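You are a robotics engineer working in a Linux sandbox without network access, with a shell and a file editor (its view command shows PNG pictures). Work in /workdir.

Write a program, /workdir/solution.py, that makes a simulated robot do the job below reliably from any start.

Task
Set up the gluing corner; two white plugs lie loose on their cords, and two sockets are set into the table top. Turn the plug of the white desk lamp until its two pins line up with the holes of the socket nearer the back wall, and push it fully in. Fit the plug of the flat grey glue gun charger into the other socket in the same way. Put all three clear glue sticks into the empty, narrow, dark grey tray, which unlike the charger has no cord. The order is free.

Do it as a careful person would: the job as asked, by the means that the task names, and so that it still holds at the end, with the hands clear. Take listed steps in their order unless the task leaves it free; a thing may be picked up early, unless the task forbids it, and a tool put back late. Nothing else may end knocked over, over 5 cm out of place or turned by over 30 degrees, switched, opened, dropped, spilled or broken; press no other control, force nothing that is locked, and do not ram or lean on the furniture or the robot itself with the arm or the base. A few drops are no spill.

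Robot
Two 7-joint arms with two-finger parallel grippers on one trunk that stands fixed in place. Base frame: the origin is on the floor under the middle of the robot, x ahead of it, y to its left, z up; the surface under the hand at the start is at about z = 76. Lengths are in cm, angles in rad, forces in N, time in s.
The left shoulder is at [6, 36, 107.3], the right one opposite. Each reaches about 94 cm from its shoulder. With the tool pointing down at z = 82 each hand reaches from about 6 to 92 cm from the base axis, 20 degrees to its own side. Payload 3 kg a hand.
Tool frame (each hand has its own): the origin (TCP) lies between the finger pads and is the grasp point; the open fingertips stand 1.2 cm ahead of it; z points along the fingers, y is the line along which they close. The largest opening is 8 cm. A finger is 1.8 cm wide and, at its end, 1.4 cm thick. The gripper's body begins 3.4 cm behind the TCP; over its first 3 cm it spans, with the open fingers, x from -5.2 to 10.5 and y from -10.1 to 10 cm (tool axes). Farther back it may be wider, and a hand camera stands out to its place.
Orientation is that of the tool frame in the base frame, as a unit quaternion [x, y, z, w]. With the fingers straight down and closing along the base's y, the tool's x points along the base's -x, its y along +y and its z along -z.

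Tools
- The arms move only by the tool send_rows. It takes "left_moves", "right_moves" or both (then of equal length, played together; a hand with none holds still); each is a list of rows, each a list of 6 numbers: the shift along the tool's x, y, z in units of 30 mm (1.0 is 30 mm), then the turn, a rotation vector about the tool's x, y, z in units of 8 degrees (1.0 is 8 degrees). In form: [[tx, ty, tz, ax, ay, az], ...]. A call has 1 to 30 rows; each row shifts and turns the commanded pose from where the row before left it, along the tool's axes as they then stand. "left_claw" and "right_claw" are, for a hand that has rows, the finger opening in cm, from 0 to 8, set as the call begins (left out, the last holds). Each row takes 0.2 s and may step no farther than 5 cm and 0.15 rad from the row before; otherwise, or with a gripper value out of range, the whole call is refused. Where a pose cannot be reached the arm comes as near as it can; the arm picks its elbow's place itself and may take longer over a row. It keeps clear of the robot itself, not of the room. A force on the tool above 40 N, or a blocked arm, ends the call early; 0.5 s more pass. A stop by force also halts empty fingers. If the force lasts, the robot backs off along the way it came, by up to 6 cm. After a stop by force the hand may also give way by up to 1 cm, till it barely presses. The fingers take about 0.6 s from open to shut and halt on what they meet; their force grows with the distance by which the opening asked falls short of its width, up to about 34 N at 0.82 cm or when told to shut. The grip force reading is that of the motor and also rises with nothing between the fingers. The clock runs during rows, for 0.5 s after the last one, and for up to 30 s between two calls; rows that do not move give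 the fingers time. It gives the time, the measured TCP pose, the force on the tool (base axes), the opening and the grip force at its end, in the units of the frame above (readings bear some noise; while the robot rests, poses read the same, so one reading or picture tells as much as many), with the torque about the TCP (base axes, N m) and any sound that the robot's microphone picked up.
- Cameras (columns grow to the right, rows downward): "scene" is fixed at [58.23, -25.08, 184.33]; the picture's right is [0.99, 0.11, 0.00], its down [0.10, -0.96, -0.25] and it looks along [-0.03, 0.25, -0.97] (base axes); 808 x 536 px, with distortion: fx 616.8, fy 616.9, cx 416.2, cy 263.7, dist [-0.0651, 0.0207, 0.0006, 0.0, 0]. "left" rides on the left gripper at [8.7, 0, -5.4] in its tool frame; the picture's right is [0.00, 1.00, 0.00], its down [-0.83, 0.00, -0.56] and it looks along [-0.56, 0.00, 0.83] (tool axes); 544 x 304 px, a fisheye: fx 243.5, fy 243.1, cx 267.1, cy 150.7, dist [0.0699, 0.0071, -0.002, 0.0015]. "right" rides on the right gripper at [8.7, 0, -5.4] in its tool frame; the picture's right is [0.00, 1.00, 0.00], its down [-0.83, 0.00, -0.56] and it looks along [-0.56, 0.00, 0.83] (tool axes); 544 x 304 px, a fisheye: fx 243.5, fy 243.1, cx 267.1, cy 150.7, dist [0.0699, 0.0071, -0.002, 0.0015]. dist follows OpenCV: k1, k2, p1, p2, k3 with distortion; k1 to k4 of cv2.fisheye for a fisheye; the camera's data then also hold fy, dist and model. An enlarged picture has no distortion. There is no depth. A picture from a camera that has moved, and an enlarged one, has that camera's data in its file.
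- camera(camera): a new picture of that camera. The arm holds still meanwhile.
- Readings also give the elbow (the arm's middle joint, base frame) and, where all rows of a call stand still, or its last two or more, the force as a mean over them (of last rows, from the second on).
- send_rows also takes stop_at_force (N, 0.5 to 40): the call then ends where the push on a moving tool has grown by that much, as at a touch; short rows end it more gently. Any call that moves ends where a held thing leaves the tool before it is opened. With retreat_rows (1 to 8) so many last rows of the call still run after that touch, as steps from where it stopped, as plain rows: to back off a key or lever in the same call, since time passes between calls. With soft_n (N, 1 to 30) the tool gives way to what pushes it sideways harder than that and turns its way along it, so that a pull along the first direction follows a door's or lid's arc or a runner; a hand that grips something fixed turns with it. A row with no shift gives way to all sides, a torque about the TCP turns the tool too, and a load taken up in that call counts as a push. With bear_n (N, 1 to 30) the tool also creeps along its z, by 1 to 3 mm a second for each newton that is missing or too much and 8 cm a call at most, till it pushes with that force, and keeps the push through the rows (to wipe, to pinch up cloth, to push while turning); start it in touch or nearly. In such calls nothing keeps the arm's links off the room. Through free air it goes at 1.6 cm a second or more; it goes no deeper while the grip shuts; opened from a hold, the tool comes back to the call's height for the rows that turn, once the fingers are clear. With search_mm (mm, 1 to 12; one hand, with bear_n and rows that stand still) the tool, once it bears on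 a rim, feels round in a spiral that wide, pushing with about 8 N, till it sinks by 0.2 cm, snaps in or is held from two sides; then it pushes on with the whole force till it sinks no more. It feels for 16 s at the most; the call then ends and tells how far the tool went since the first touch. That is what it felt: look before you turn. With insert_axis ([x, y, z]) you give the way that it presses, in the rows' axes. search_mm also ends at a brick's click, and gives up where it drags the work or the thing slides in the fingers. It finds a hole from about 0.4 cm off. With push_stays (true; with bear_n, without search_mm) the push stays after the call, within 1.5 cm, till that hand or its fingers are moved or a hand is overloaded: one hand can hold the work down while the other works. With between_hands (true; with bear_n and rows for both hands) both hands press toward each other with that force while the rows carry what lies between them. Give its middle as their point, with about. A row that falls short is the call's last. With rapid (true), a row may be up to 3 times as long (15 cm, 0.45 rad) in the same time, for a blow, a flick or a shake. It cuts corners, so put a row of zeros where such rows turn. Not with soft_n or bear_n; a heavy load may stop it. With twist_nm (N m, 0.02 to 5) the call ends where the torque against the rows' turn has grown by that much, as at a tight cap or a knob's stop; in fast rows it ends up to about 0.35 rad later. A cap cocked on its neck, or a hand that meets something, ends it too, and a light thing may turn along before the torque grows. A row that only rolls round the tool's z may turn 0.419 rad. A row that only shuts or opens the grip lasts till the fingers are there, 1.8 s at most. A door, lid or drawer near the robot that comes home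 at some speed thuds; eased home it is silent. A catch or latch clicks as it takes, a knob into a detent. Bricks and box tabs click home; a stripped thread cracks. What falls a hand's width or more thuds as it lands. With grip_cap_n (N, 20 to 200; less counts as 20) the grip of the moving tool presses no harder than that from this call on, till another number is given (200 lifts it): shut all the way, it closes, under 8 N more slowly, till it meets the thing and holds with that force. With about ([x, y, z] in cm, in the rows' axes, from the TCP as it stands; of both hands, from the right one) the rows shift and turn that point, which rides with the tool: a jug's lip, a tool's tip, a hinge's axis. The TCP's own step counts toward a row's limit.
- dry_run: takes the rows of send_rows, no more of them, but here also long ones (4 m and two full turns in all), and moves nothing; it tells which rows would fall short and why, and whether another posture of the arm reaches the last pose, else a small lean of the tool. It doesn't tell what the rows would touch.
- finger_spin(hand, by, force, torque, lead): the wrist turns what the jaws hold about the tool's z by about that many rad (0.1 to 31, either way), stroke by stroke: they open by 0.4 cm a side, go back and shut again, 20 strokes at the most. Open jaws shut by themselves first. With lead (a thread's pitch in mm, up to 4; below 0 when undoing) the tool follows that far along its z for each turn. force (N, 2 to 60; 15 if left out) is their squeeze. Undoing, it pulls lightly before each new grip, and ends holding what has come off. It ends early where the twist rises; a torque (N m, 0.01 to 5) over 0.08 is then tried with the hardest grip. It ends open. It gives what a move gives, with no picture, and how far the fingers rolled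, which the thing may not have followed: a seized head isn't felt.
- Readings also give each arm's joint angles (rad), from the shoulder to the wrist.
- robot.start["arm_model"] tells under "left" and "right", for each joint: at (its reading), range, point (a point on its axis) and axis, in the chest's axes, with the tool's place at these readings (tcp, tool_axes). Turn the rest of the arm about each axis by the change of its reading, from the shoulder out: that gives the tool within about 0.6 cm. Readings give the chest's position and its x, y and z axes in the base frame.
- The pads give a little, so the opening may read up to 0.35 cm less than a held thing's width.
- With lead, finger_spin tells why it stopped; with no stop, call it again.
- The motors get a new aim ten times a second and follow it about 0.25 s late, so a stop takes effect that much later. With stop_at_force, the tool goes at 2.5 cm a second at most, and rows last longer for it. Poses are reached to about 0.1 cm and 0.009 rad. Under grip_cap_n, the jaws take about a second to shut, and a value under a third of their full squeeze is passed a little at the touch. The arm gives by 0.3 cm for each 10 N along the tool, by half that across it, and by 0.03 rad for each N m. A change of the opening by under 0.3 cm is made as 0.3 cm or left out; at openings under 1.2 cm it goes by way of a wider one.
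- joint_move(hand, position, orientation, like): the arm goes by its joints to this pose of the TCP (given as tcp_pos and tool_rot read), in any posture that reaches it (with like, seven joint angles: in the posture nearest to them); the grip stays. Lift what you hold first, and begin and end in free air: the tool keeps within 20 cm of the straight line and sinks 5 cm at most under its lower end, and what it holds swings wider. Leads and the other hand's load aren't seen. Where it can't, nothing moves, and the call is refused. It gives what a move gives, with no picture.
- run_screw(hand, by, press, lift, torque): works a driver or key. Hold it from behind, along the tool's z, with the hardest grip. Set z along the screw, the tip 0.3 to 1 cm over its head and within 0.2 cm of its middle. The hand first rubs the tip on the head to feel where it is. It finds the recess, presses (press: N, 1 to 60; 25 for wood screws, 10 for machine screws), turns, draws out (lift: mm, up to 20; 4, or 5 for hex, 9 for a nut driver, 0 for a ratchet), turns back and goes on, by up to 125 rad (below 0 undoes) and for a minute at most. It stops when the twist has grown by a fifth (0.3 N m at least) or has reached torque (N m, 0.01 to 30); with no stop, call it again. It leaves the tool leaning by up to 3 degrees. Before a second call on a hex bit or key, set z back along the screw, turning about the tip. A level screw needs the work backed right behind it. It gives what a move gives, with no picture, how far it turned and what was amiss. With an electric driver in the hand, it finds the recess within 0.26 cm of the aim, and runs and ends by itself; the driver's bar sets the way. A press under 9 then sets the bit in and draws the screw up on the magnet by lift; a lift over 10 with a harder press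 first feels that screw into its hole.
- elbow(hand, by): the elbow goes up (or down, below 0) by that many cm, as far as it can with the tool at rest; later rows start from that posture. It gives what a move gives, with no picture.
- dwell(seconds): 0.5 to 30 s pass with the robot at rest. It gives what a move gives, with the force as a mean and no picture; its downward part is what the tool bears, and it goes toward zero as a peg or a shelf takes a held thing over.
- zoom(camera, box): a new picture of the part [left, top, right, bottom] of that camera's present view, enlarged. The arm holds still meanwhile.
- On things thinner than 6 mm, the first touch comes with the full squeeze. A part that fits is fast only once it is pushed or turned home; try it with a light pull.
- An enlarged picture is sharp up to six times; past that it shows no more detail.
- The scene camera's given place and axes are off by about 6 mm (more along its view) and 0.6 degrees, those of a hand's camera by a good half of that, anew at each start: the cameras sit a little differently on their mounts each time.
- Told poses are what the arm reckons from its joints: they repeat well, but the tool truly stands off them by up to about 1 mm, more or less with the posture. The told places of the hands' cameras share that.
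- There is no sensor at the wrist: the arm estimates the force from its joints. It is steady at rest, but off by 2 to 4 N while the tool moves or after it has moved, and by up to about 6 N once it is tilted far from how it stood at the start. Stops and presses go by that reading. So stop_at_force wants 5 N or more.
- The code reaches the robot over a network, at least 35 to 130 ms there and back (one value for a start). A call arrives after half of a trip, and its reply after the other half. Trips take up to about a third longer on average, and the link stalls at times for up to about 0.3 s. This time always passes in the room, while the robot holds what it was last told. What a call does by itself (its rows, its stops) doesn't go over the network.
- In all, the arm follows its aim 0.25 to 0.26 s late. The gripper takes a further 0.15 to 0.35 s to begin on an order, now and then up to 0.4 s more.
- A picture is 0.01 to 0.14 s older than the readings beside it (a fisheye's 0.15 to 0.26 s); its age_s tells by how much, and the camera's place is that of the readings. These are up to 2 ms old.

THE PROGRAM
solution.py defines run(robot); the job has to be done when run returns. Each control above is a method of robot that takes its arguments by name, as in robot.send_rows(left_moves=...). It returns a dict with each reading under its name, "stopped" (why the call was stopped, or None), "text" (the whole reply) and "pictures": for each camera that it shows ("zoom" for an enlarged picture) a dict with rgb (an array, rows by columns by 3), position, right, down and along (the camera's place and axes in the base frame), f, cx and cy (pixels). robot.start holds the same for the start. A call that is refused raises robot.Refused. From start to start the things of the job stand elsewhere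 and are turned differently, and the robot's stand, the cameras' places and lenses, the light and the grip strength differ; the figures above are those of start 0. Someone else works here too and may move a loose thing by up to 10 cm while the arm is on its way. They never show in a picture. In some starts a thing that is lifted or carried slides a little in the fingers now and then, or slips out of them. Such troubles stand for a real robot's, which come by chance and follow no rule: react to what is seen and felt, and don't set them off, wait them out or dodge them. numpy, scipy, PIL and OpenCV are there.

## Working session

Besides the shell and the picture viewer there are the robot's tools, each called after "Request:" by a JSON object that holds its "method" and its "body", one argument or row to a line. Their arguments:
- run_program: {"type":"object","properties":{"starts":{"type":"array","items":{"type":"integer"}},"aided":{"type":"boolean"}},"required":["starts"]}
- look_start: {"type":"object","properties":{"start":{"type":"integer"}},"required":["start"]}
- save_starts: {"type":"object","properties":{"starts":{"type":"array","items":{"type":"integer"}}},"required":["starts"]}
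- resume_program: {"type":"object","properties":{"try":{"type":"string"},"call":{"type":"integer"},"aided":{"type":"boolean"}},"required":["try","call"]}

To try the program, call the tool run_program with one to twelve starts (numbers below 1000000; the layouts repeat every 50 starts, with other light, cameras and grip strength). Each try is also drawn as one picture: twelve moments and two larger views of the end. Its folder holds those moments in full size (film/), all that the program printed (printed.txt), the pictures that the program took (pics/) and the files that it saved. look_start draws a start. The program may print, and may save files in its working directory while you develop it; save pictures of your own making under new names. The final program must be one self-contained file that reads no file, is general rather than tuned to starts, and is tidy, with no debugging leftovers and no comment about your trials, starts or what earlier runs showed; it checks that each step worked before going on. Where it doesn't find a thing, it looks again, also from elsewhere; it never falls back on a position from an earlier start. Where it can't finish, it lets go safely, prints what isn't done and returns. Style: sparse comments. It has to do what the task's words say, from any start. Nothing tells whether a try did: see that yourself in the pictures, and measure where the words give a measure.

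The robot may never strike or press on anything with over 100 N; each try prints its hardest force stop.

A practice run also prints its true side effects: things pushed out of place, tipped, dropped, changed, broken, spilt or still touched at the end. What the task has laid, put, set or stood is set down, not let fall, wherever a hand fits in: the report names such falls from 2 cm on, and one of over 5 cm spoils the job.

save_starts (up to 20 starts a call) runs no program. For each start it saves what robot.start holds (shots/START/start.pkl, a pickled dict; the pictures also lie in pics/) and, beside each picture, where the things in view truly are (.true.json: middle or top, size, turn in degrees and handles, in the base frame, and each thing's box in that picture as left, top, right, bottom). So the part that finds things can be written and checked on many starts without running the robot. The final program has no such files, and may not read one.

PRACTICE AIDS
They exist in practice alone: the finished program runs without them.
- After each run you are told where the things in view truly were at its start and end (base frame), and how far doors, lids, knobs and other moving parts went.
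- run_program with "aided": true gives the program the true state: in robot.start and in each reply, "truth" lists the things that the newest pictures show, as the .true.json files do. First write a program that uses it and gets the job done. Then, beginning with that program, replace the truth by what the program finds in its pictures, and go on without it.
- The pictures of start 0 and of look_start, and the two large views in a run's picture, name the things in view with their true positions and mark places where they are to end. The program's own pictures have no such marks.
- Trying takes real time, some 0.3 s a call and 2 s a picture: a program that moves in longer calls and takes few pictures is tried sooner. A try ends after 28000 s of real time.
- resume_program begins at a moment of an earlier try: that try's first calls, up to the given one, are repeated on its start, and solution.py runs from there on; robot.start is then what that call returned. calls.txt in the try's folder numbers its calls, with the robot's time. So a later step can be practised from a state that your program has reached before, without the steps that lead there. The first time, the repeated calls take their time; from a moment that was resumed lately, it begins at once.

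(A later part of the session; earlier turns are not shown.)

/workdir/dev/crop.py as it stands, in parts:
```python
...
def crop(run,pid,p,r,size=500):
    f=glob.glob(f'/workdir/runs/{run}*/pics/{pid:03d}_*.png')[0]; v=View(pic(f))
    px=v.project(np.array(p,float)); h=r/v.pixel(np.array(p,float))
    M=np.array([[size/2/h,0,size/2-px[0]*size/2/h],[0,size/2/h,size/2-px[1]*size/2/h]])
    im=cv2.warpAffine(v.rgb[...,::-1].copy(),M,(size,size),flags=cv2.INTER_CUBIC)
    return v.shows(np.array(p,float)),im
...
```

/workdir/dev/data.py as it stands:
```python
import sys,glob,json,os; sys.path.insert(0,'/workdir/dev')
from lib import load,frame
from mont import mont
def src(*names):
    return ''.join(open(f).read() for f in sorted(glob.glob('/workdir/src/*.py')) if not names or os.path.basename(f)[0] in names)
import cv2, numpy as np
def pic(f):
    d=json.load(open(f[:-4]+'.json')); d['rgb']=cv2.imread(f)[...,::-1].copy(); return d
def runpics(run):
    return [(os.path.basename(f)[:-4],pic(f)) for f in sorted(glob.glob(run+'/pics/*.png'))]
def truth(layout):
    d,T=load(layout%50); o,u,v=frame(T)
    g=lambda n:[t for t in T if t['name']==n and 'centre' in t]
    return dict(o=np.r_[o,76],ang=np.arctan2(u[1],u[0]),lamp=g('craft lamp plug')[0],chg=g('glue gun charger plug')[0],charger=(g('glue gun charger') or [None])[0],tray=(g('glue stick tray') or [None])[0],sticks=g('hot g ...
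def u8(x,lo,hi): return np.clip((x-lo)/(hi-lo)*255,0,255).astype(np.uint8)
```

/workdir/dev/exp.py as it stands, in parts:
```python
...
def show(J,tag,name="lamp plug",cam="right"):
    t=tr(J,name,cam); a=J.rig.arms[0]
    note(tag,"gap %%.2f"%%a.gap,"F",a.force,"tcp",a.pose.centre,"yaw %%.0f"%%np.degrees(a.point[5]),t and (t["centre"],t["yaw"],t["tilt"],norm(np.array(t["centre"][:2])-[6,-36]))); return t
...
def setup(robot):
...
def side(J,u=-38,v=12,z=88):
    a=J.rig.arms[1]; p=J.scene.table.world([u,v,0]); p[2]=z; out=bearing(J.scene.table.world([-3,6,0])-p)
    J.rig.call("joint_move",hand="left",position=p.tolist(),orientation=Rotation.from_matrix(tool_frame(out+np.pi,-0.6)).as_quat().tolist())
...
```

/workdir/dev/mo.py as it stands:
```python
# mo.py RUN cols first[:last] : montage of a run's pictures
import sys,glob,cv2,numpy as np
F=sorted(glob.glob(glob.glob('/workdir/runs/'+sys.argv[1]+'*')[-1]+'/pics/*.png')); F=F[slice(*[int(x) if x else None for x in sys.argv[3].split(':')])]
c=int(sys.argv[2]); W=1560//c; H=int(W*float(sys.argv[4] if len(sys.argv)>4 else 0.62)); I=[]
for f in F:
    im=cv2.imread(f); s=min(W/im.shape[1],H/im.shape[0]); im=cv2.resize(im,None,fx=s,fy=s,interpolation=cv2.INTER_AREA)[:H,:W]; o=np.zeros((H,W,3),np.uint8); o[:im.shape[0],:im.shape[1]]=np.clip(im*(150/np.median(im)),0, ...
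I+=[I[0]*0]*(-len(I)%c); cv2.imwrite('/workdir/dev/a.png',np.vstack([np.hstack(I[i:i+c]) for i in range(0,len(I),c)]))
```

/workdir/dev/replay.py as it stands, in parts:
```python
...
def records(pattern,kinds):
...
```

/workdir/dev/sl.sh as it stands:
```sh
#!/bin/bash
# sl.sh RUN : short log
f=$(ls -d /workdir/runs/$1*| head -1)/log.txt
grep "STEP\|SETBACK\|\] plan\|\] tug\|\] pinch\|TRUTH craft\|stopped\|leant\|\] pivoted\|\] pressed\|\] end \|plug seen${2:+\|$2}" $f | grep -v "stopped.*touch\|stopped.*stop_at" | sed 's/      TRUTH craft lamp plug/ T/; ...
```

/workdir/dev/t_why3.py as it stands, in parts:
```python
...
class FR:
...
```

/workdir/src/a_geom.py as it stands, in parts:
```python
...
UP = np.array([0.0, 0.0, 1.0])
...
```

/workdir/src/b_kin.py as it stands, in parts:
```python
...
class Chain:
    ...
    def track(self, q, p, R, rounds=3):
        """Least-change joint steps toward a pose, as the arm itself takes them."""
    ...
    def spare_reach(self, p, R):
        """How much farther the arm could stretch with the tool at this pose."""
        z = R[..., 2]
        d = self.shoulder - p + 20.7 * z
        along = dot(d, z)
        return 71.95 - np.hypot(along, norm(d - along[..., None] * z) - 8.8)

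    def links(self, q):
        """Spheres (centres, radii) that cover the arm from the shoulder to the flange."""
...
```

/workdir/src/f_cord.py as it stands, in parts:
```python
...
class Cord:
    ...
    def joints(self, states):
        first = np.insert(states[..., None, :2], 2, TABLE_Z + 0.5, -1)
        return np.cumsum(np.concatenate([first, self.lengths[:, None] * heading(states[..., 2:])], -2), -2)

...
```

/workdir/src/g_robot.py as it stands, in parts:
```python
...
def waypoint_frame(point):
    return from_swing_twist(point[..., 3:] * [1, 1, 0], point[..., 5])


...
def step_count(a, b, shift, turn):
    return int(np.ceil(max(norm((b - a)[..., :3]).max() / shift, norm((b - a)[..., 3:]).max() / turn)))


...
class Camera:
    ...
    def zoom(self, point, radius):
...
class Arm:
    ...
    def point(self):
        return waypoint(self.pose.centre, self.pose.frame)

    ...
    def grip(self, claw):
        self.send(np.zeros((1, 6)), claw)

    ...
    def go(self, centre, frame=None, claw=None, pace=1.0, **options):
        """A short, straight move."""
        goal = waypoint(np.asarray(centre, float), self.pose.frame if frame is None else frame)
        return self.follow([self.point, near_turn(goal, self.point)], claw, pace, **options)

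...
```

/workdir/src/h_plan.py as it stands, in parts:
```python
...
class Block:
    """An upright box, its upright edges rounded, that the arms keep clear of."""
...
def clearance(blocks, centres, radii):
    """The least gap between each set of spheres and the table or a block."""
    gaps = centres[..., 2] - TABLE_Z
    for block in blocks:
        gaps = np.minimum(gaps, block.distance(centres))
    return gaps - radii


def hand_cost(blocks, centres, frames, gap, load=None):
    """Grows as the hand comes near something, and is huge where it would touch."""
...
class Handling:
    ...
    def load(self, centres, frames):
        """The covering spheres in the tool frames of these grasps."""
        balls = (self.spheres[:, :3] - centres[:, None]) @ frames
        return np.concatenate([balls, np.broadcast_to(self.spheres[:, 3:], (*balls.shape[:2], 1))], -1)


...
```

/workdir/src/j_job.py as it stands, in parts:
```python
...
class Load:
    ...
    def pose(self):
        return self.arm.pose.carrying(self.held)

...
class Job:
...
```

View /workdir/dev/a.png

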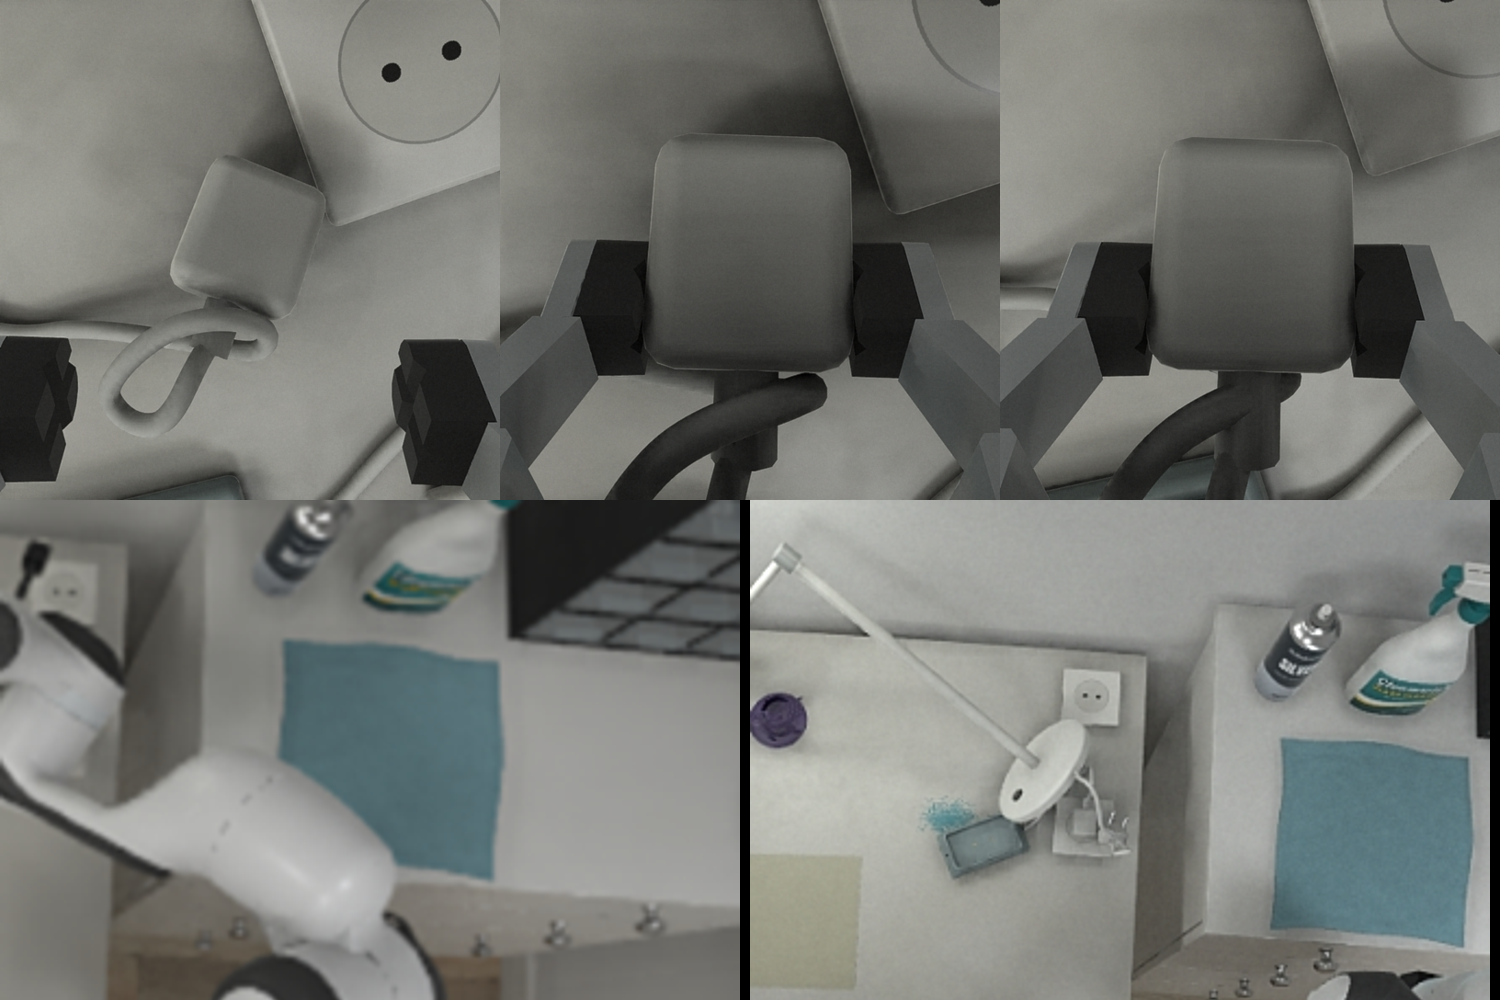

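```bash
cd /workdir && cat dev/exp.py; cat dev/e9.py; cat dev/mn.py; sed -n 1,60p src/b_kin.py | grep -n -A22 "def hand_spheres"; grep -n -A22 "def hand_spheres" src/b_kin.py
```

```text
# exp.py SCRIPT [RUN SURVEY_INDEX]: experiment build; embeds the arm model, cameras and a recorded scene
import sys,glob,pickle,base64; sys.path.insert(0,'/workdir/dev')
from data import *
st=truth(0)['start']
keep={'arm_model':st['arm_model'],'chest position':st['chest position']}
scene=None
if len(sys.argv)>2:
    run=glob.glob('/workdir/runs/*'+sys.argv[2])[-1]; R=[]
    with open(run+'/dump.pkl','rb') as f:
        try:
            while True: R.append(pickle.load(f))
        except EOFError: pass
    scene=[r for r in R if r[0]=='survey'][int(sys.argv[3])][3][1]; keep['view']=scene['views'][1][0][1]; scene=scene['scene']
s=src()+open('/workdir/dev/dbg.py').read()+'''
import pickle,base64
_KEEP,_SCENE=pickle.loads(base64.b64decode(%r))
def _make(x):
    t,v=x
    if t=='pose': return Pose(*v)
    if t=='view': return None
    if t=='scene':
        o=Scene(_make(v['table'])); vars(o).update({k:_make(w) for k,w in v.items()}); return o
    if t=='dict': return {k:_make(w) for k,w in v.items()}
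    if t=='list': return [_make(w) for w in v]
    return v
def tr(J,name,cam="right"):
    J.rig.call("camera",camera=cam)
    t=[t for t in _S["truth"] if t["name"].endswith(name) and "centre" in t]
    return t[0] if t else None
def show(J,tag,name="lamp plug",cam="right"):
    t=tr(J,name,cam); a=J.rig.arms[0]
    note(tag,"gap %%.2f"%%a.gap,"F",a.force,"tcp",a.pose.centre,"yaw %%.0f"%%np.degrees(a.point[5]),t and (t["centre"],t["yaw"],t["tilt"],norm(np.array(t["centre"][:2])-[6,-36]))); return t
class _R:
    def __init__(s,robot):
        s.robot=robot; s.start={**robot.start,**robot.dwell(seconds=0.5),**_KEEP}
        s.start['pictures']={c:robot.camera(camera=c)['pictures'][c] for c in('scene','left','right')}
    def __getattr__(s,k): return getattr(s.robot,k)
def setup(robot):
    J=Job(_R(robot))
    if _SCENE:
        J.scene=_make(_SCENE)
        for n,h in J.scene.homes.items(): J.scene.plugs[n]=h
        J.scene.told_apart=bool(J.scene.homes); c=J.rig.overhead; v=_KEEP['view']; c.shift=c.wide.axes@(v['position']-c.wide.position); c.turn=-rotvec(v['axes']@c.wide.axes.T)
    else: J.find_table()
    J.stowed=3
    return J
def side(J,u=-38,v=12,z=88):
    a=J.rig.arms[1]; p=J.scene.table.world([u,v,0]); p[2]=z; out=bearing(J.scene.table.world([-3,6,0])-p)
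    J.rig.call("joint_move",hand="left",position=p.tolist(),orientation=Rotation.from_matrix(tool_frame(out+np.pi,-0.6)).as_quat().tolist())
def snap(J,tag="",r=7):
    a=J.rig.arms[0]; J.rig.arms[1].camera.zoom(a.pose.centre-2.5*UP,r); a.nudge(np.zeros(3)); note("snap",tag,J.scene.table.local(a.pose.centre),a.force)
def turn(J,uvz,deg,pace=0.6):
    a=J.rig.arms[0]; p=a.point; q=p.copy(); q[5]+=np.radians(deg)
    if uvz is not None: q[:3]=J.scene.table.world([uvz[0],uvz[1],0]); q[2]=uvz[2]
    return a.follow([p,q],pace=pace)
def cont(robot):
    J=setup(robot); J.find_table=J.measure_sockets=Scene.read_sticks=lambda *a,**k:None; J.scene.sticks=[]; J.scene.mirages=[]
    J.work(); print(J.undone())
''' % base64.b64encode(pickle.dumps((keep,scene)))+open(sys.argv[1]).read()
compile(s,'solution.py','exec'); open('/workdir/solution.py','w').write(s)
run = cont
# mn.py RUN cols n,n,n [aspect]: montage of the pictures with these numbers
import sys,glob,cv2,numpy as np
d=glob.glob('/workdir/runs/'+sys.argv[1]+'*')[-1]; F=[sorted(glob.glob('%s/pics/%03d_*.png'%(d,int(n))))[0] for n in sys.argv[3].split(',')]
c=int(sys.argv[2]); W=min(1560//c,520); H=int(W*float(sys.argv[4] if len(sys.argv)>4 else 0.62)); I=[]
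for f in F:
    im=cv2.imread(f); s=min(W/im.shape[1],H/im.shape[0]); im=cv2.resize(im,None,fx=s,fy=s,interpolation=cv2.INTER_AREA)[:H,:W]; o=np.zeros((H,W,3),np.uint8); o[:im.shape[0],:im.shape[1]]=np.clip(im*(150/np.median(im)),0,255); cv2.putText(o,f.split('/')[-1][:-4],(4,16),0,0.55,(0,255,255),2); I.append(o)
I+=[I[0]*0]*(-len(I)%c); cv2.imwrite('/workdir/dev/a.png',np.vstack([np.hstack(I[i:i+c]) for i in range(0,len(I),c)]))
84:def hand_spheres(gap):
85-    """Spheres (centres in the tool frame, radii) that cover the hand, its camera and fingers."""
86-    balls = [(x, y, z, 1.2) for y in (-9, -6.8, -4.5, -2.2, 0, 2.2, 4.5, 6.8, 9)
87-             for z, w in ((-4.7, 0.8), (-7.2, 1.0), (-9.5, 1.6)) for x in (-w, w)]
88-    balls += [(x, y, z, 0.6) for x in (-4.7, -3.2) for y in (-1.4, 0, 1.4) for z in (-5.0, -6.4, -7.8)]
89-    balls += [(9.1, 0, -6.7, 2.2), (6.3, 0, -8.3, 1.0), (-4.6, 4.6, -12.6, 2.8), (-4.6, -4.6, -12.6, 1.0)]
90-    body = len(balls)
91-    for s in (-1, 1):
92-        balls += [(x, s * (gap / 2 + y), z, 0.4) for x in (-0.5, 0.5) for y in (0.4, 1.0) for z in (0.8, 0)]
93-        balls += [(0, s * (gap / 2 + y), z, r) for y, z, r in ((1.2, -1.2, 0.95), (1.8, -2.5, 1.05))]
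94-    balls = np.array(balls)
95-    return balls[:, :3], balls[:, 3], body
96-
97-
```

```bash
cd /workdir && cat > dev/e13.py <<'E'
def run(robot):
    J=setup(robot); a=J.rig.arms[0]
    side(J,-30,30,86)
    def s(tag): show(J,tag); J.rig.arms[1].camera.zoom(a.pose.centre,7)
    s("held")
    a.grip(4.8); s("open")
    a.go(a.pose.centre+3*UP,pace=0.5); s("up3")
    a.go(a.pose.centre+4*UP,claw=8.0,pace=0.3); s("up7")
E
python3 dev/exp.py dev/e13.py 071_start652 2
```

```text
(no output)
```

Request:
{"method": "resume_program", "body": {
  "try": "071_start652",
  "call": 91,
  "aided": true
}}

```text
start 652: the program ran to its end; ended at 187 s after 16 calls; force stops 0; side effects: task lamp cord is still touched; picture: runs/072_start652/film.png
truly, at the start (base frame, cm): glue gun charger plug middle [79.3, -26.6, 78.1], turned 95.0 degrees; socket middle [71.6, -22.1, 75.8], turned -97.0 degrees; craft lamp plug middle [92.2, -16.7, 78.1], turned -158.0 degrees; socket middle [90.9, -24.3, 75.8], turned -97.0 degrees; hot glue stick middle [29.6, 26.9, 76.3], turned 158.0 degrees; glue stick tray top [38.2, 4.5, 76.2], turned 117.0 degrees; hot glue stick middle [29.0, -8.4, 76.3], turned -57.0 degrees; hot glue stick middle [25.9, 5.3, 76.3], turned 130.0 degrees; silicone glue mat middle [60.3, 22.1, 76.1], turned -94.0 degrees; glue stick tray middle [38.2, 4.5, 76.9], turned 117.0 degrees; polishing cloth middle [65.0, -57.7, 88.3], its own corners [[53.8, -43.2, 88.3], [50.5, -67.9, 88.3], [75.5, -71.6, 88.3], [78.8, -46.9, 88.4]], 100% lying open; lamp arm middle [87.8, 23.0, 117.2], turned to -60.0 degrees (shut -60.0, open 60.0); spray paint button middle [86.8, -47.0, 104.4], slid to -0.0 (shut 0.0, open 0.2); silver spray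 paint middle [86.8, -47.0, 95.8], turned -97.0 degrees; lamp key middle [86.1, 1.4, 78.0], slid to -0.0 (shut 0.0, open 0.2); spray bottle trigger middle [84.6, -57.2, 110.5], turned to -0.0 degrees (shut 0.0, open 20.0)
truly, at the end (base frame, cm): glue gun charger plug middle [71.6, -22.1, 77.2], turned 83.0 degrees; socket middle [71.6, -22.1, 75.8], turned -97.0 degrees; craft lamp plug middle [84.7, -14.4, 82.5], turned -167.0 degrees; socket middle [90.9, -24.3, 75.8], turned -97.0 degrees; hot glue stick middle [29.6, 26.9, 76.3], turned 158.0 degrees; glue stick tray top [38.2, 4.5, 76.2], turned 117.0 degrees; hot glue stick middle [29.0, -8.4, 76.3], turned -57.0 degrees; hot glue stick middle [25.9, 5.3, 76.3], turned 130.0 degrees; craft lamp cord middle [83.2, -11.9, 82.6]; glue gun charger cord middle [78.0, -19.9, 77.4]; glue gun charger middle [77.5, -6.0, 77.0], turned -98.0 degrees; silicone glue mat middle [60.3, 22.1, 76.1], turned -94.0 degrees; craft lamp middle [89.4, 0.3, 95.9], turned -108.0 degrees; lamp key middle [84.8, 1.8, 78.0], slid to -0.0 (shut 0.0, open 0.2); glue stick tray middle [38.2, 4.5, 76.9], turned 117.0 degrees; plain butterfly candle holder middle [89.7, 21.1, 81.4], turned -105.0 degrees
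truly, parts that move: lamp arm turns from -60 (shut) to 60 (open) degrees: -60 at the start, -60 to -60 on the way, -60 at the end; spray paint button slides from 0 (shut) to 2 (open) mm: -0 at the start, -0 to -0 on the way, -0 at the end; lamp key slides from 0 (shut) to 2 (open) mm: -0 at the start, -0 to -0 on the way, -0 at the end; spray bottle trigger turns from 0 (shut) to 20 (open) degrees: -0 at the start, -0 to -0 on the way, -0 at the end; glue gun trigger slides from 0 (shut) to 8 (open) mm: -0 at the start, -0 to -0 on the way, -0 at the end; glue gun switch slides from 0 (shut) to 7 (open) mm: 0 at the start, 0 to 0 on the way, 0 at the end
```

```bash
cd /workdir && cut -c1-220 runs/072_start652/log.txt; ls runs/072_start652/pics | grep png | tr '\n' ' '; python3 dev/mo.py 072 4 -8:99 0.75
```

```text
[2 182s] held gap 3.63 F [0.10 2.60 2.40] tcp [82.26 -16.72 79.72] yaw -25 ((82.70 -16.80 78.00) -116.00 27 79.07)
[5 185s] open gap 4.82 F [0.19 1.76 -1.35] tcp [82.27 -16.72 79.71] yaw -25 ((82.90 -17.00 77.90) -142.00 29 79.21)
[8 186s] up3 gap 4.82 F [-0.60 1.70 -3.10] tcp [82.25 -16.79 82.39] yaw -25 ((83.30 -15.60 78.40) -163.00 54 79.95)
[11 187s] up7 gap 8.01 F [1.40 1.80 -4.30] tcp [82.24 -16.76 86.33] yaw -25 ((84.70 -14.40 82.50) -167.00 56 81.61)
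110_scene.png 111_left.png 112_right.png 114_right.png 115_zoom.png 117_right.png 118_zoom.png 120_right.png 121_zoom.png 123_right.png 124_zoom.png 
```

View /workdir/dev/a.png

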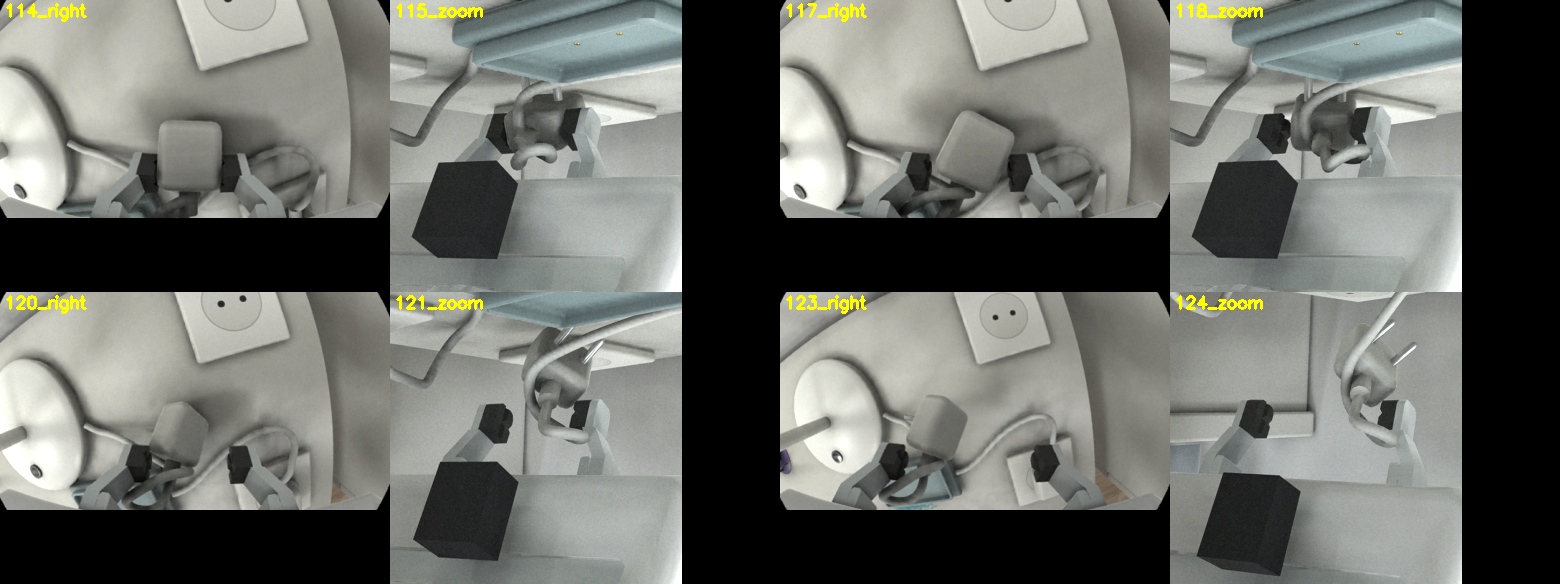

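```bash
cd /workdir && python3 - <<'E'
from PIL import Image
d='runs/072_start652/pics/'
W=Image.new('RGB',(1560,900))
for k,n in enumerate(('114','117','123')):
    W.paste(Image.open(d+n+'_right.png').convert('RGB').crop((80,144,340,304)).resize((520,320),Image.BICUBIC).point(lambda v:min(255,v*1.6)),(k*520,0))
for k,n in enumerate(('115','118','124')):
    W.paste(Image.open(d+n+'_zoom.png').convert('RGB').rotate(180).resize((520,520),Image.BICUBIC),(k*520,330))
W.save('dev/a.png')
E
```

```text
(no output)
```

View /workdir/dev/a.png

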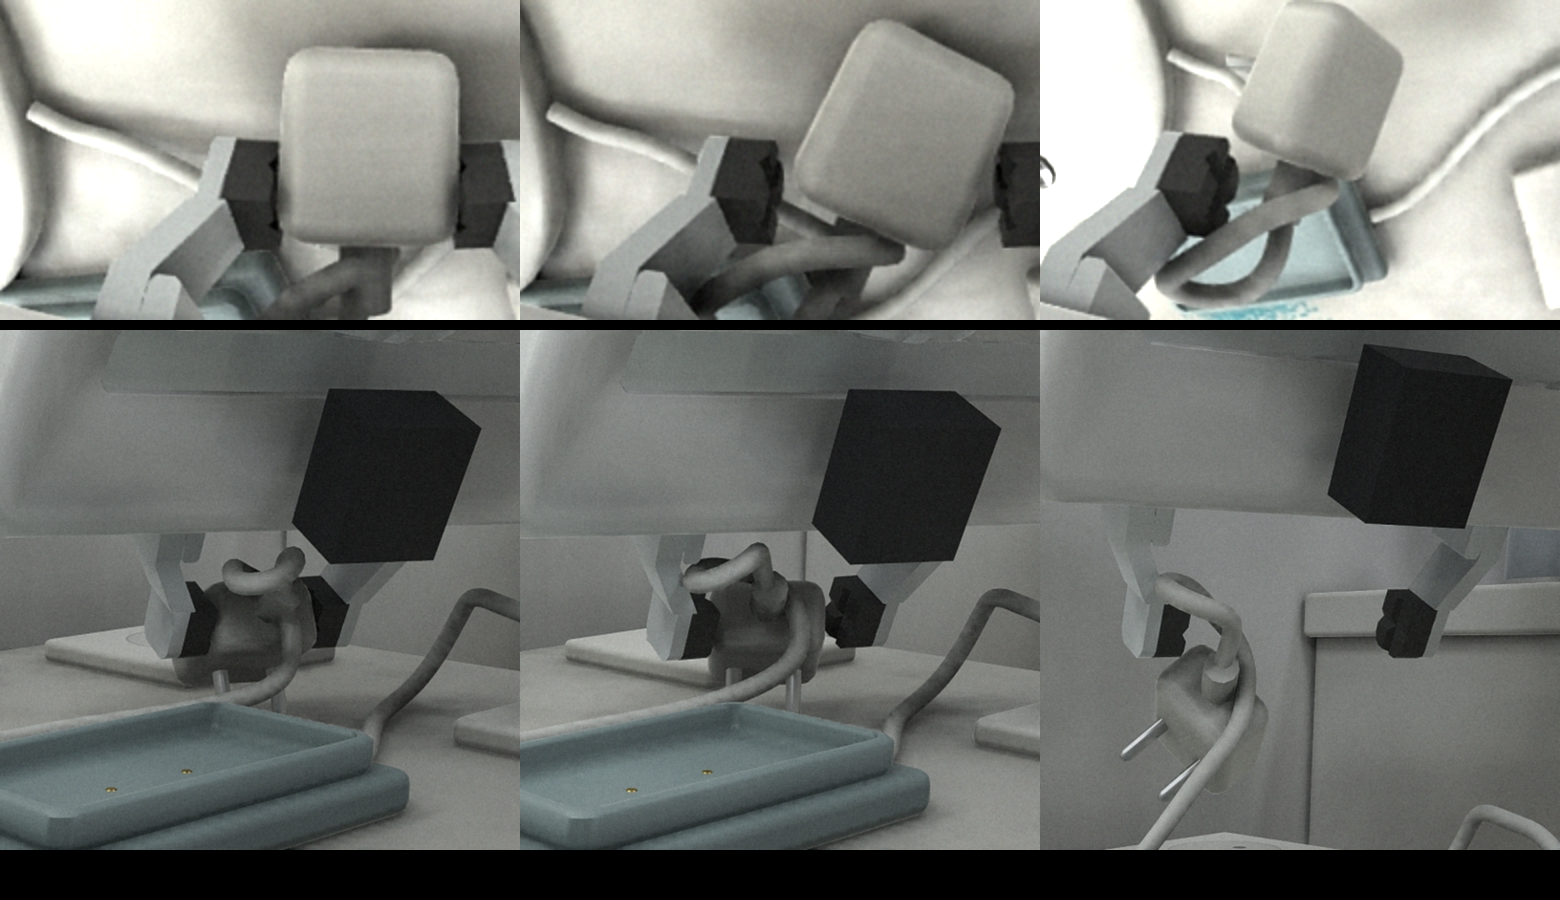

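```bash
cd /workdir && cat dev/rp.py dev/replay.py | head -60; ls dev/*.py | tr '\n' ' '; dev/sl.sh 071_start661 "carry cost" | grep -v " T " | tail -32; cat src/b_kin.py | sed -n 1,83p
```

```text
# helpers to re-plan from a recorded survey
from t_end import *
def job(run,k):
    r=list(records('*'+run,['survey']))[k]; J=Job(FR(truth(r.start)['start'])); J.scene=r.scene
    return J,r.scene,r
def say(pl,S):
    return 'NONE' if not pl else '%.1f p%d o%.1f t%d e%.0f%s'%(pl.cost,np.degrees(np.arcsin(pl.grasp.frame[2,0])),norm(pl.grasp.centre[:2]),np.degrees(pl.goal.turn),pl.goal.ending.cost if pl.goal.ending else -1,(' PIVOT' if pl.goal.facing.any() else '')+(' VIA' if not np.isnan(pl.goal.via[0]) else '')+(' FETCH %s'%S.table.local(pl.goal.centre)[:2].round() if not pl.goal.ending else '')+(' skew %d'%np.degrees(pl.skew) if pl.skew else ''))
import sys,time,pickle,types; sys.path.insert(0,'/workdir/dev')
from data import *
exec(src())
def note(*a): pass
check=dump=note_call=note
np.set_printoptions(precision=2,suppress=True,linewidth=170)
def records(pattern,kinds):
    for run in sorted(glob.glob(f'/workdir/runs/{pattern}')):
        if not os.path.exists(run+'/dump.pkl'): continue
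        if not os.path.exists(run+'/keys.json'):
            json.dump({int(cv2.imread(f)[::7,::11].astype(int).sum()):f for f in glob.glob(run+'/pics/*.png')},open(run+'/keys.json','w'))
        keys=json.load(open(run+'/keys.json'))
        def make(x):
            t,v=x
            if t=='view':
                o=View.__new__(View); vars(o).update(v); o.cache={}; o.file=keys[str(v['key'])]; o.rgb=cv2.imread(o.file)[...,::-1].copy(); return o
            if t=='pose': return Pose(*v)
            if t=='scene':
                o=Scene(make(v['table'])); vars(o).update({k:make(w) for k,w in v.items()}); return o
            if t=='dict': return {k:make(w) for k,w in v.items()}
            if t=='list': return [make(w) for w in v]
            return v
        with open(run+'/dump.pkl','rb') as f:
            while True:
                try: kind,n,tr,things=pickle.load(f)
                except EOFError: break
                if kind in kinds:
                    try: r=types.SimpleNamespace(**make(things))
                    except (KeyError,TypeError): break
                    r.kind,r.n,r.truth,r.run=kind,n,tr or [],os.path.basename(run); r.start=int(run.split('start')[-1]); yield r
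def nearest(r,name,p):
    T=[t for t in r.truth if t['name'].endswith(name) and 'centre' in t and t.get('size')]
    return min(T,key=lambda t:norm(np.array(t['centre'])-p)) if T else None
def draw_plug(view,pose,img=None,colour=(0,0,255)):
    img=view.rgb[...,::-1].copy() if img is None else img
    pts,w=FINE_PLUG.outline(pose.local(view.position)[None])[:2]
    for p in view.project(pose.world(pts[0][w[0]>0])): cv2.circle(img,(int(round(p[0])),int(round(p[1]))),1,colour,-1)
    return img
def sheet(imgs,cols,size=(400,400),out='/workdir/dev/a.png'):
    imgs=[cv2.resize(i,size,interpolation=cv2.INTER_AREA) for i in imgs]; imgs+=[imgs[0]*0]*(-len(imgs)%cols)
    cv2.imwrite(out,np.vstack([np.hstack(imgs[i:i+cols]) for i in range(0,len(imgs),cols)]))
def label(img,text,s=0.8): cv2.putText(img,str(text),(5,int(28*s)),0,s,(0,255,255),2); return img
dev/build.py dev/core0.py dev/crop.py dev/data.py dev/dbg.py dev/e1.py dev/e10.py dev/e11.py dev/e12.py dev/e13.py dev/e2.py dev/e3.py dev/e4.py dev/e5.py dev/e6.py dev/e7.py dev/e8.py dev/e9.py dev/ed.py dev/exp.py dev/fs.py dev/fz.py dev/kin0.py dev/lib.py dev/mkset.py dev/mm.py dev/mn.py dev/mo.py dev/mont.py dev/pv.py dev/replay.py dev/rod.py dev/rp.py dev/sets.py dev/solution_final_030.py dev/sv.py dev/t1.py dev/t10.py dev/t11.py dev/t12.py dev/t2.py dev/t3.py dev/t4.py dev/t5.py dev/t6.py dev/t7.py dev/t8.py dev/t9.py dev/t_arcs.py dev/t_box.py dev/t_cal.py dev/t_cal2.py dev/t_cal3.py dev/t_cal4.py dev/t_cord.py dev/t_cross.py dev/t_edge.py dev/t_end.py dev/t_far.py dev/t_geo.py dev/t_h2.py dev/t_h3.py dev/t_h4.py dev/t_h5.py dev/t_held.py dev/t_held2.py dev/t_home.py dev/t_kink.py dev/t_lamp.py dev/t_lay.py dev/t_look.py dev/t_pad.py dev/t_piv.py dev/t_plan.py dev/t_plug.py dev/t_push.py dev/t_read.py dev/t_rod.py dev/t_scene.py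 dev/t_set.py dev/t_sock.py dev/t_st.py dev/t_st2.py dev/t_st3.py dev/t_stick.py dev/t_stplan.py dev/t_tr.py dev/t_tr2.py dev/t_tr3.py dev/t_tray.py dev/t_tray2.py dev/t_tray3.py dev/t_tray4.py dev/t_why.py dev/t_why2.py dev/t_why3.py dev/t_wind.py [17] plan 21.25 grasp [0.54 2.03 0.50] 52.00 skew 0.00 goal [-3.59 8.30 2.18] turn -30.00
[20] plug seen [-0.13 -0.10 -0.25] 0.55 10.02
[20] plan 20.31 grasp [0.54 2.03 0.50] 52.00 skew 0.00 goal [-3.60 8.14 2.15] turn 0.00
[24] carry cost 11.84 0.37 turn 0.49
[38] STEP lamp
[38] plan 15.78 grasp [0.00 1.10 0.42] 45.00 skew -22.00 goal [0.26 0.00 1.19] turn -77.18
[41] plug seen [-0.12 -0.12 -0.10] 0.53 7.19
[41] plan 21.92 grasp [0.54 2.03 0.50] 42.00 skew 0.00 goal [-1.27 7.89 2.18] turn -30.00
[45] carry cost 13.47 1.45 turn -30.00
[59] STEP lamp
[59] plan 17.14 grasp [0.00 1.50 0.32] 39.00 skew -22.00 goal [0.26 0.00 1.19] turn -73.69
[61] plug seen [-0.11 -0.06 -0.15] 0.52 7.00
[61] plan 19.60 grasp [0.00 1.50 0.32] 39.00 skew -22.00 goal [0.26 0.00 1.19] turn -74.69
[67] carry cost 1.80 1.42 turn -52.57
[74] carry cost 8.34 66.26 turn -7.68
[78] SETBACK the thing cannot be carried there in this grasp
[87] STEP charger
[87] plan 4.82 grasp [0.00 0.00 0.70] -20.00 skew 0.00 goal [-19.76 0.00 1.19] turn 165.44
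[89] plug seen [0.01 -0.04 -0.03] 0.40 4.58
[89] plan 5.16 grasp [0.00 0.60 0.55] -20.00 skew 0.00 goal [-19.76 0.00 1.19] turn 165.08
[95] carry cost 2.04 1.04 turn 164.81
[104]     row 8  changed by as much as was asked; the commanded pose now l
[113] end 1.85 [11.87 -1.11 -2.92] True
[124] STEP lamp
[124] plan 3.30 grasp [0.00 0.00 0.70] 32.00 skew 0.00 goal [0.00 0.00 1.20] turn -0.62
[126] plug seen [-0.12 0.32 0.03] 0.52 14.60
[126] plan 6.02 grasp [-0.00 -0.60 0.55] 32.00 skew -22.00 goal [0.00 0.00 1.20] turn -1.40
[132] carry cost 0.29 0.36 turn 20.96
[142]     row 8  changed by as much as was asked; the commanded pose now l
[143]     row 2 (right hand): it sank and bears again, or is held from two sides; the commanded pose is now t
[148] end 1.65 [5.07 -1.32 0.89] False
[160] pressed [0.03 -0.02 0.03] True
# ---------------------------------------------------------------- arm model

class Chain:
    """Kinematics of one arm, for whole batches of postures."""

    def __init__(self, model, chest):
        self.zero = np.array(model["at"])
        self.low, self.high = np.array(model["range"]).T
        self.points = np.array(model["point"]) + chest
        self.axes = unit(model["axis"])
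        self.tcp = np.array(model["tcp"]) + chest
        self.frame = Rotation.from_matrix(np.array(model["tool_axes"]).T).as_matrix()
        self.shoulder = self.points[1]
        cross = np.cross(self.axes[:, None], np.eye(3)).transpose(0, 2, 1)
        self.cross, self.cross2 = cross, cross @ cross

    def forward(self, q):
        R, t = np.tile(np.eye(3), (len(q), 1, 1)), np.zeros((len(q), 3))
        sin, cos = np.sin(q - self.zero), np.cos(q - self.zero)
        points, axes = [], []
        for i in range(7):
            points.append(R @ self.points[i] + t)
            axes.append(R @ self.axes[i])
            R = R @ (np.eye(3) + sin[:, i, None, None] * self.cross[i]
                     + (1 - cos[:, i, None, None]) * self.cross2[i])
            t = points[-1] - R @ self.points[i]
        return R @ self.tcp + t, R @ self.frame, np.stack(points, 1), np.stack(axes, 1)

    def track(self, q, p, R, rounds=3):
        """Least-change joint steps toward a pose, as the arm itself takes them."""
        low, high = self.low + 0.03, self.high - 0.03
        low[3] = 0.47
        for k in range(rounds + 1):
            now_p, now_R, points, axes = self.forward(q)
            slip = np.cross(now_R, R, axis=1).sum(2) / 2
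            error = np.concatenate([(p - now_p) / 100, slip], 1)
            if k == rounds:
                return q, np.maximum(norm(p - now_p), 20 * norm(slip))
            J = inv(np.concatenate([np.cross(axes, now_p[:, None] - points) / 100, axes], 2))
            for _ in range(2):
                solved = np.linalg.solve(J @ inv(J) + 2e-5 * np.eye(6), error[..., None])
                step = (inv(J) @ solved)[..., 0]
                free = ((q > low) | (step > 0)) & ((q < high) | (step < 0))
                if free.all():
                    break
                J = J * free[:, None]
            step *= np.minimum(1, 0.25 / (np.abs(step).max(1, keepdims=True) + 1e-9))
            q = np.clip(q + step, low, high)

    def elbow_raised(self, q):
        for _ in range(40):
            p, R, points, axes = self.forward(q[None])
            idle = np.linalg.svd(np.concatenate([np.cross(axes, p - points), axes], 2)[0].T)[2][-1]
            trials, _ = self.track(q + np.outer([-0.1, 0, 0.1], idle), p, R)
            q = trials[self.forward(trials)[2][:, 3, 2].argmax()]
        return q

    def overturn(self, wrist):
        """How far these angles of the last joint lie beyond its range."""
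        return np.maximum(self.low[6] - wrist, wrist - self.high[6])

    def spare_reach(self, p, R):
        """How much farther the arm could stretch with the tool at this pose."""
        z = R[..., 2]
        d = self.shoulder - p + 20.7 * z
        along = dot(d, z)
        return 71.95 - np.hypot(along, norm(d - along[..., None] * z) - 8.8)

    def links(self, q):
        """Spheres (centres, radii) that cover the arm from the shoulder to the flange."""
        p, R, points, axes = self.forward(q)
        shoulder, upper, elbow, wrist = (points[:, i] for i in (1, 2, 3, 5))
        fore = axes[:, 4] * np.sign(dot(axes[:, 4], wrist - elbow))[:, None]
        side, z = axes[:, 5], R[..., 2]
        balls = [(shoulder + f * (upper - shoulder), 6.5) for f in (0.3, 0.55, 0.8)]
        balls += [(elbow + s * axes[:, 3], 6.2) for s in (-5, 0, 5)]
        balls += [(wrist - s * fore, 5.8) for s in (32, 27, 22)]
        balls += [(wrist - s * fore + 8 * side, r) for s, r in ((19, 3.6), (14, 3.4), (9, 3.8), (4, 4.4))]
        balls += [(wrist + s * side, 5.0) for s in (0, 4, 7.5)]
        balls += [(p - s * z, 4.7) for s in (13, 16.5, 20.7, 24.5)]
        return np.stack([c for c, _ in balls], 1), np.array([r for _, r in balls])
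```

```bash
cd /workdir/dev && cat t_why3.py | head -30; cat > t13.py <<'E'
from t_end import *
for run in sys.argv[1:]:
  for r in records('*'+run,['carry']):
    J=Job(FR(truth(r.start%50)['start'])); a=[x for x in J.rig.arms if x.name==r.name][0]; c=a.chain
    B=[Block(p,-h,h,ro) for p,h,ro in r.blocks]; q=r.joints[None]; print(r.run,r.n,q[0]); print(r.path)
    for leg,(x,y) in enumerate(zip(r.path[:-1],r.path[1:])):
        for p in np.linspace(x,y,step_count(x,y,4.0,0.22)+1)[1:]:
            F=waypoint_frame(p[None]); q,e=c.track(q,p[None,:3],F)
            g=np.array([clearance([b],*c.links(q)).min() for b in B]); h=np.array([hand_cost([b],p[None,:3],F,3.6,r.load[None] if leg<3 else None)[0] for b in B])
            print(leg,'miss %.2f spare %.1f'%(e[0],c.spare_reach(p[:3],F[0])),'links',g.argmin(),round(g.min(),1),'hand',h.argmax(),round(h.max(),1),q[0])
E
python3 t13.py 071_start652 071_start661 2>&1 | tail -50
```

```text
import sys; sys.path.insert(0,'/workdir/dev')
from data import *
exec(src())
def note(*a): pass
check=note_call=note
class FR:
    def __init__(s,d): s.start=d
rows=[]
for i in range(50):
    T=truth(i); J=Job(FR(T['start'])); table=Pose(T['o']+[0,0,.9],yawed(T['ang'])); S=J.scene=Scene(table)
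    S.devices['lamp']=Pose(table.world([-3,25,-.9]),table.frame@yawed(np.pi))
    arm=J.rig.arms[0]; B=S.blocks()
    P=np.radians([0,20,30,40,45,50,55,60,65]); F=tool_frame(np.full(len(P),T['ang']),P); c=np.tile(table.world([0,0,2.0]),(len(P),1))
    rows.append((arm.chain.spare_reach(c,F)[5],i,np.degrees(T['ang']).round(),np.degrees(bearing(table.centre-arm.chain.shoulder)).round(),arm.chain.spare_reach(c,F).round(1),hand_cost(B,c,F,4.8).round(1)))
rows.sort(key=lambda r:r[0])
for r in rows[:8]+rows[24:26]+rows[-2:]: print(*r[1:])
071_start652 88 [ 0.02  1.39  0.68  0.66 -1.03  1.05 -2.1 ]
[[ 88.39 -16.73  82.11  -0.16  -0.3   -0.47]
 [ 88.39 -16.73  88.5   -0.16  -0.3   -0.47]
 [ 89.24 -20.55  88.5   -0.12  -0.59  -0.05]
 [ 90.08 -24.37  82.5   -0.07  -0.87  -0.08]
 [ 90.08 -24.37  78.5   -0.07  -0.87  -0.08]]
0 miss 0.00 spare 0.9 links 10 7.3 hand 0 0.0 [ 0.    1.32  0.69  0.72 -1.02  1.08 -2.09]
0 miss 0.00 spare 1.0 links 10 7.3 hand 0 0.0 [-0.01  1.27  0.71  0.74 -1.01  1.11 -2.1 ]
1 miss 0.00 spare 2.7 links 10 9.2 hand 0 0.0 [-0.11  1.19  0.7   0.95 -1.08  0.95 -2.14]
1 miss 0.00 spare 4.1 links 10 11.0 hand 0 0.0 [-0.17  1.14  0.68  1.07 -1.16  0.81 -2.19]
1 miss 0.00 spare 5.3 links 10 12.9 hand 0 0.0 [-0.21  1.11  0.65  1.15 -1.25  0.68 -2.23]
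2 miss 0.00 spare 6.2 links 1 7.2 hand 0 0.0 [-0.2   1.13  0.53  1.18 -1.44  0.46 -2.  ]
2 miss 0.00 spare 6.0 links 1 0.6 hand 0 0.0 [-0.15  1.18  0.38  1.11 -1.71  0.28 -1.65]
3 miss 0.00 spare 4.8 links 1 -0.5 hand 6 0.1 [-0.13  1.28  0.36  1.02 -1.76  0.27 -1.61]
071_start661 74 [ 2.69 -0.94 -2.55  1.41 -1.32  0.85 -1.53]
[[ 83.95 -41.85  86.63  -0.45  -0.38  -0.86]
 [ 83.95 -41.85  86.63  -0.45  -0.38  -0.86]
 [ 87.87 -40.74  84.56  -0.59  -0.44  -0.93]
 [ 91.79 -39.63  82.5   -0.74  -0.5   -0.99]
 [ 91.79 -39.63  79.39  -0.74  -0.5   -0.99]]
1 miss 0.00 spare 7.5 links 1 6.7 hand 0 0.0 [ 2.77 -1.01 -2.6   1.3  -1.39  0.88 -1.46]
1 miss 0.00 spare 5.6 links 1 6.5 hand 0 0.0 [ 2.83 -1.1  -2.6   1.17 -1.47  0.94 -1.4 ]
2 miss 0.00 spare 3.6 links 1 5.7 hand 0 0.0 [ 2.83 -1.25 -2.46  1.01 -1.68  1.06 -1.37]
2 miss 0.01 spare 1.5 links 1 2.9 hand 0 0.0 [ 2.83 -1.49 -2.14  0.8  -2.05  1.21 -1.41]
3 miss 0.01 spare 0.8 links 1 -0.6 hand 0 0.0 [ 2.83 -1.64 -1.93  0.71 -2.28  1.23 -1.45]
```

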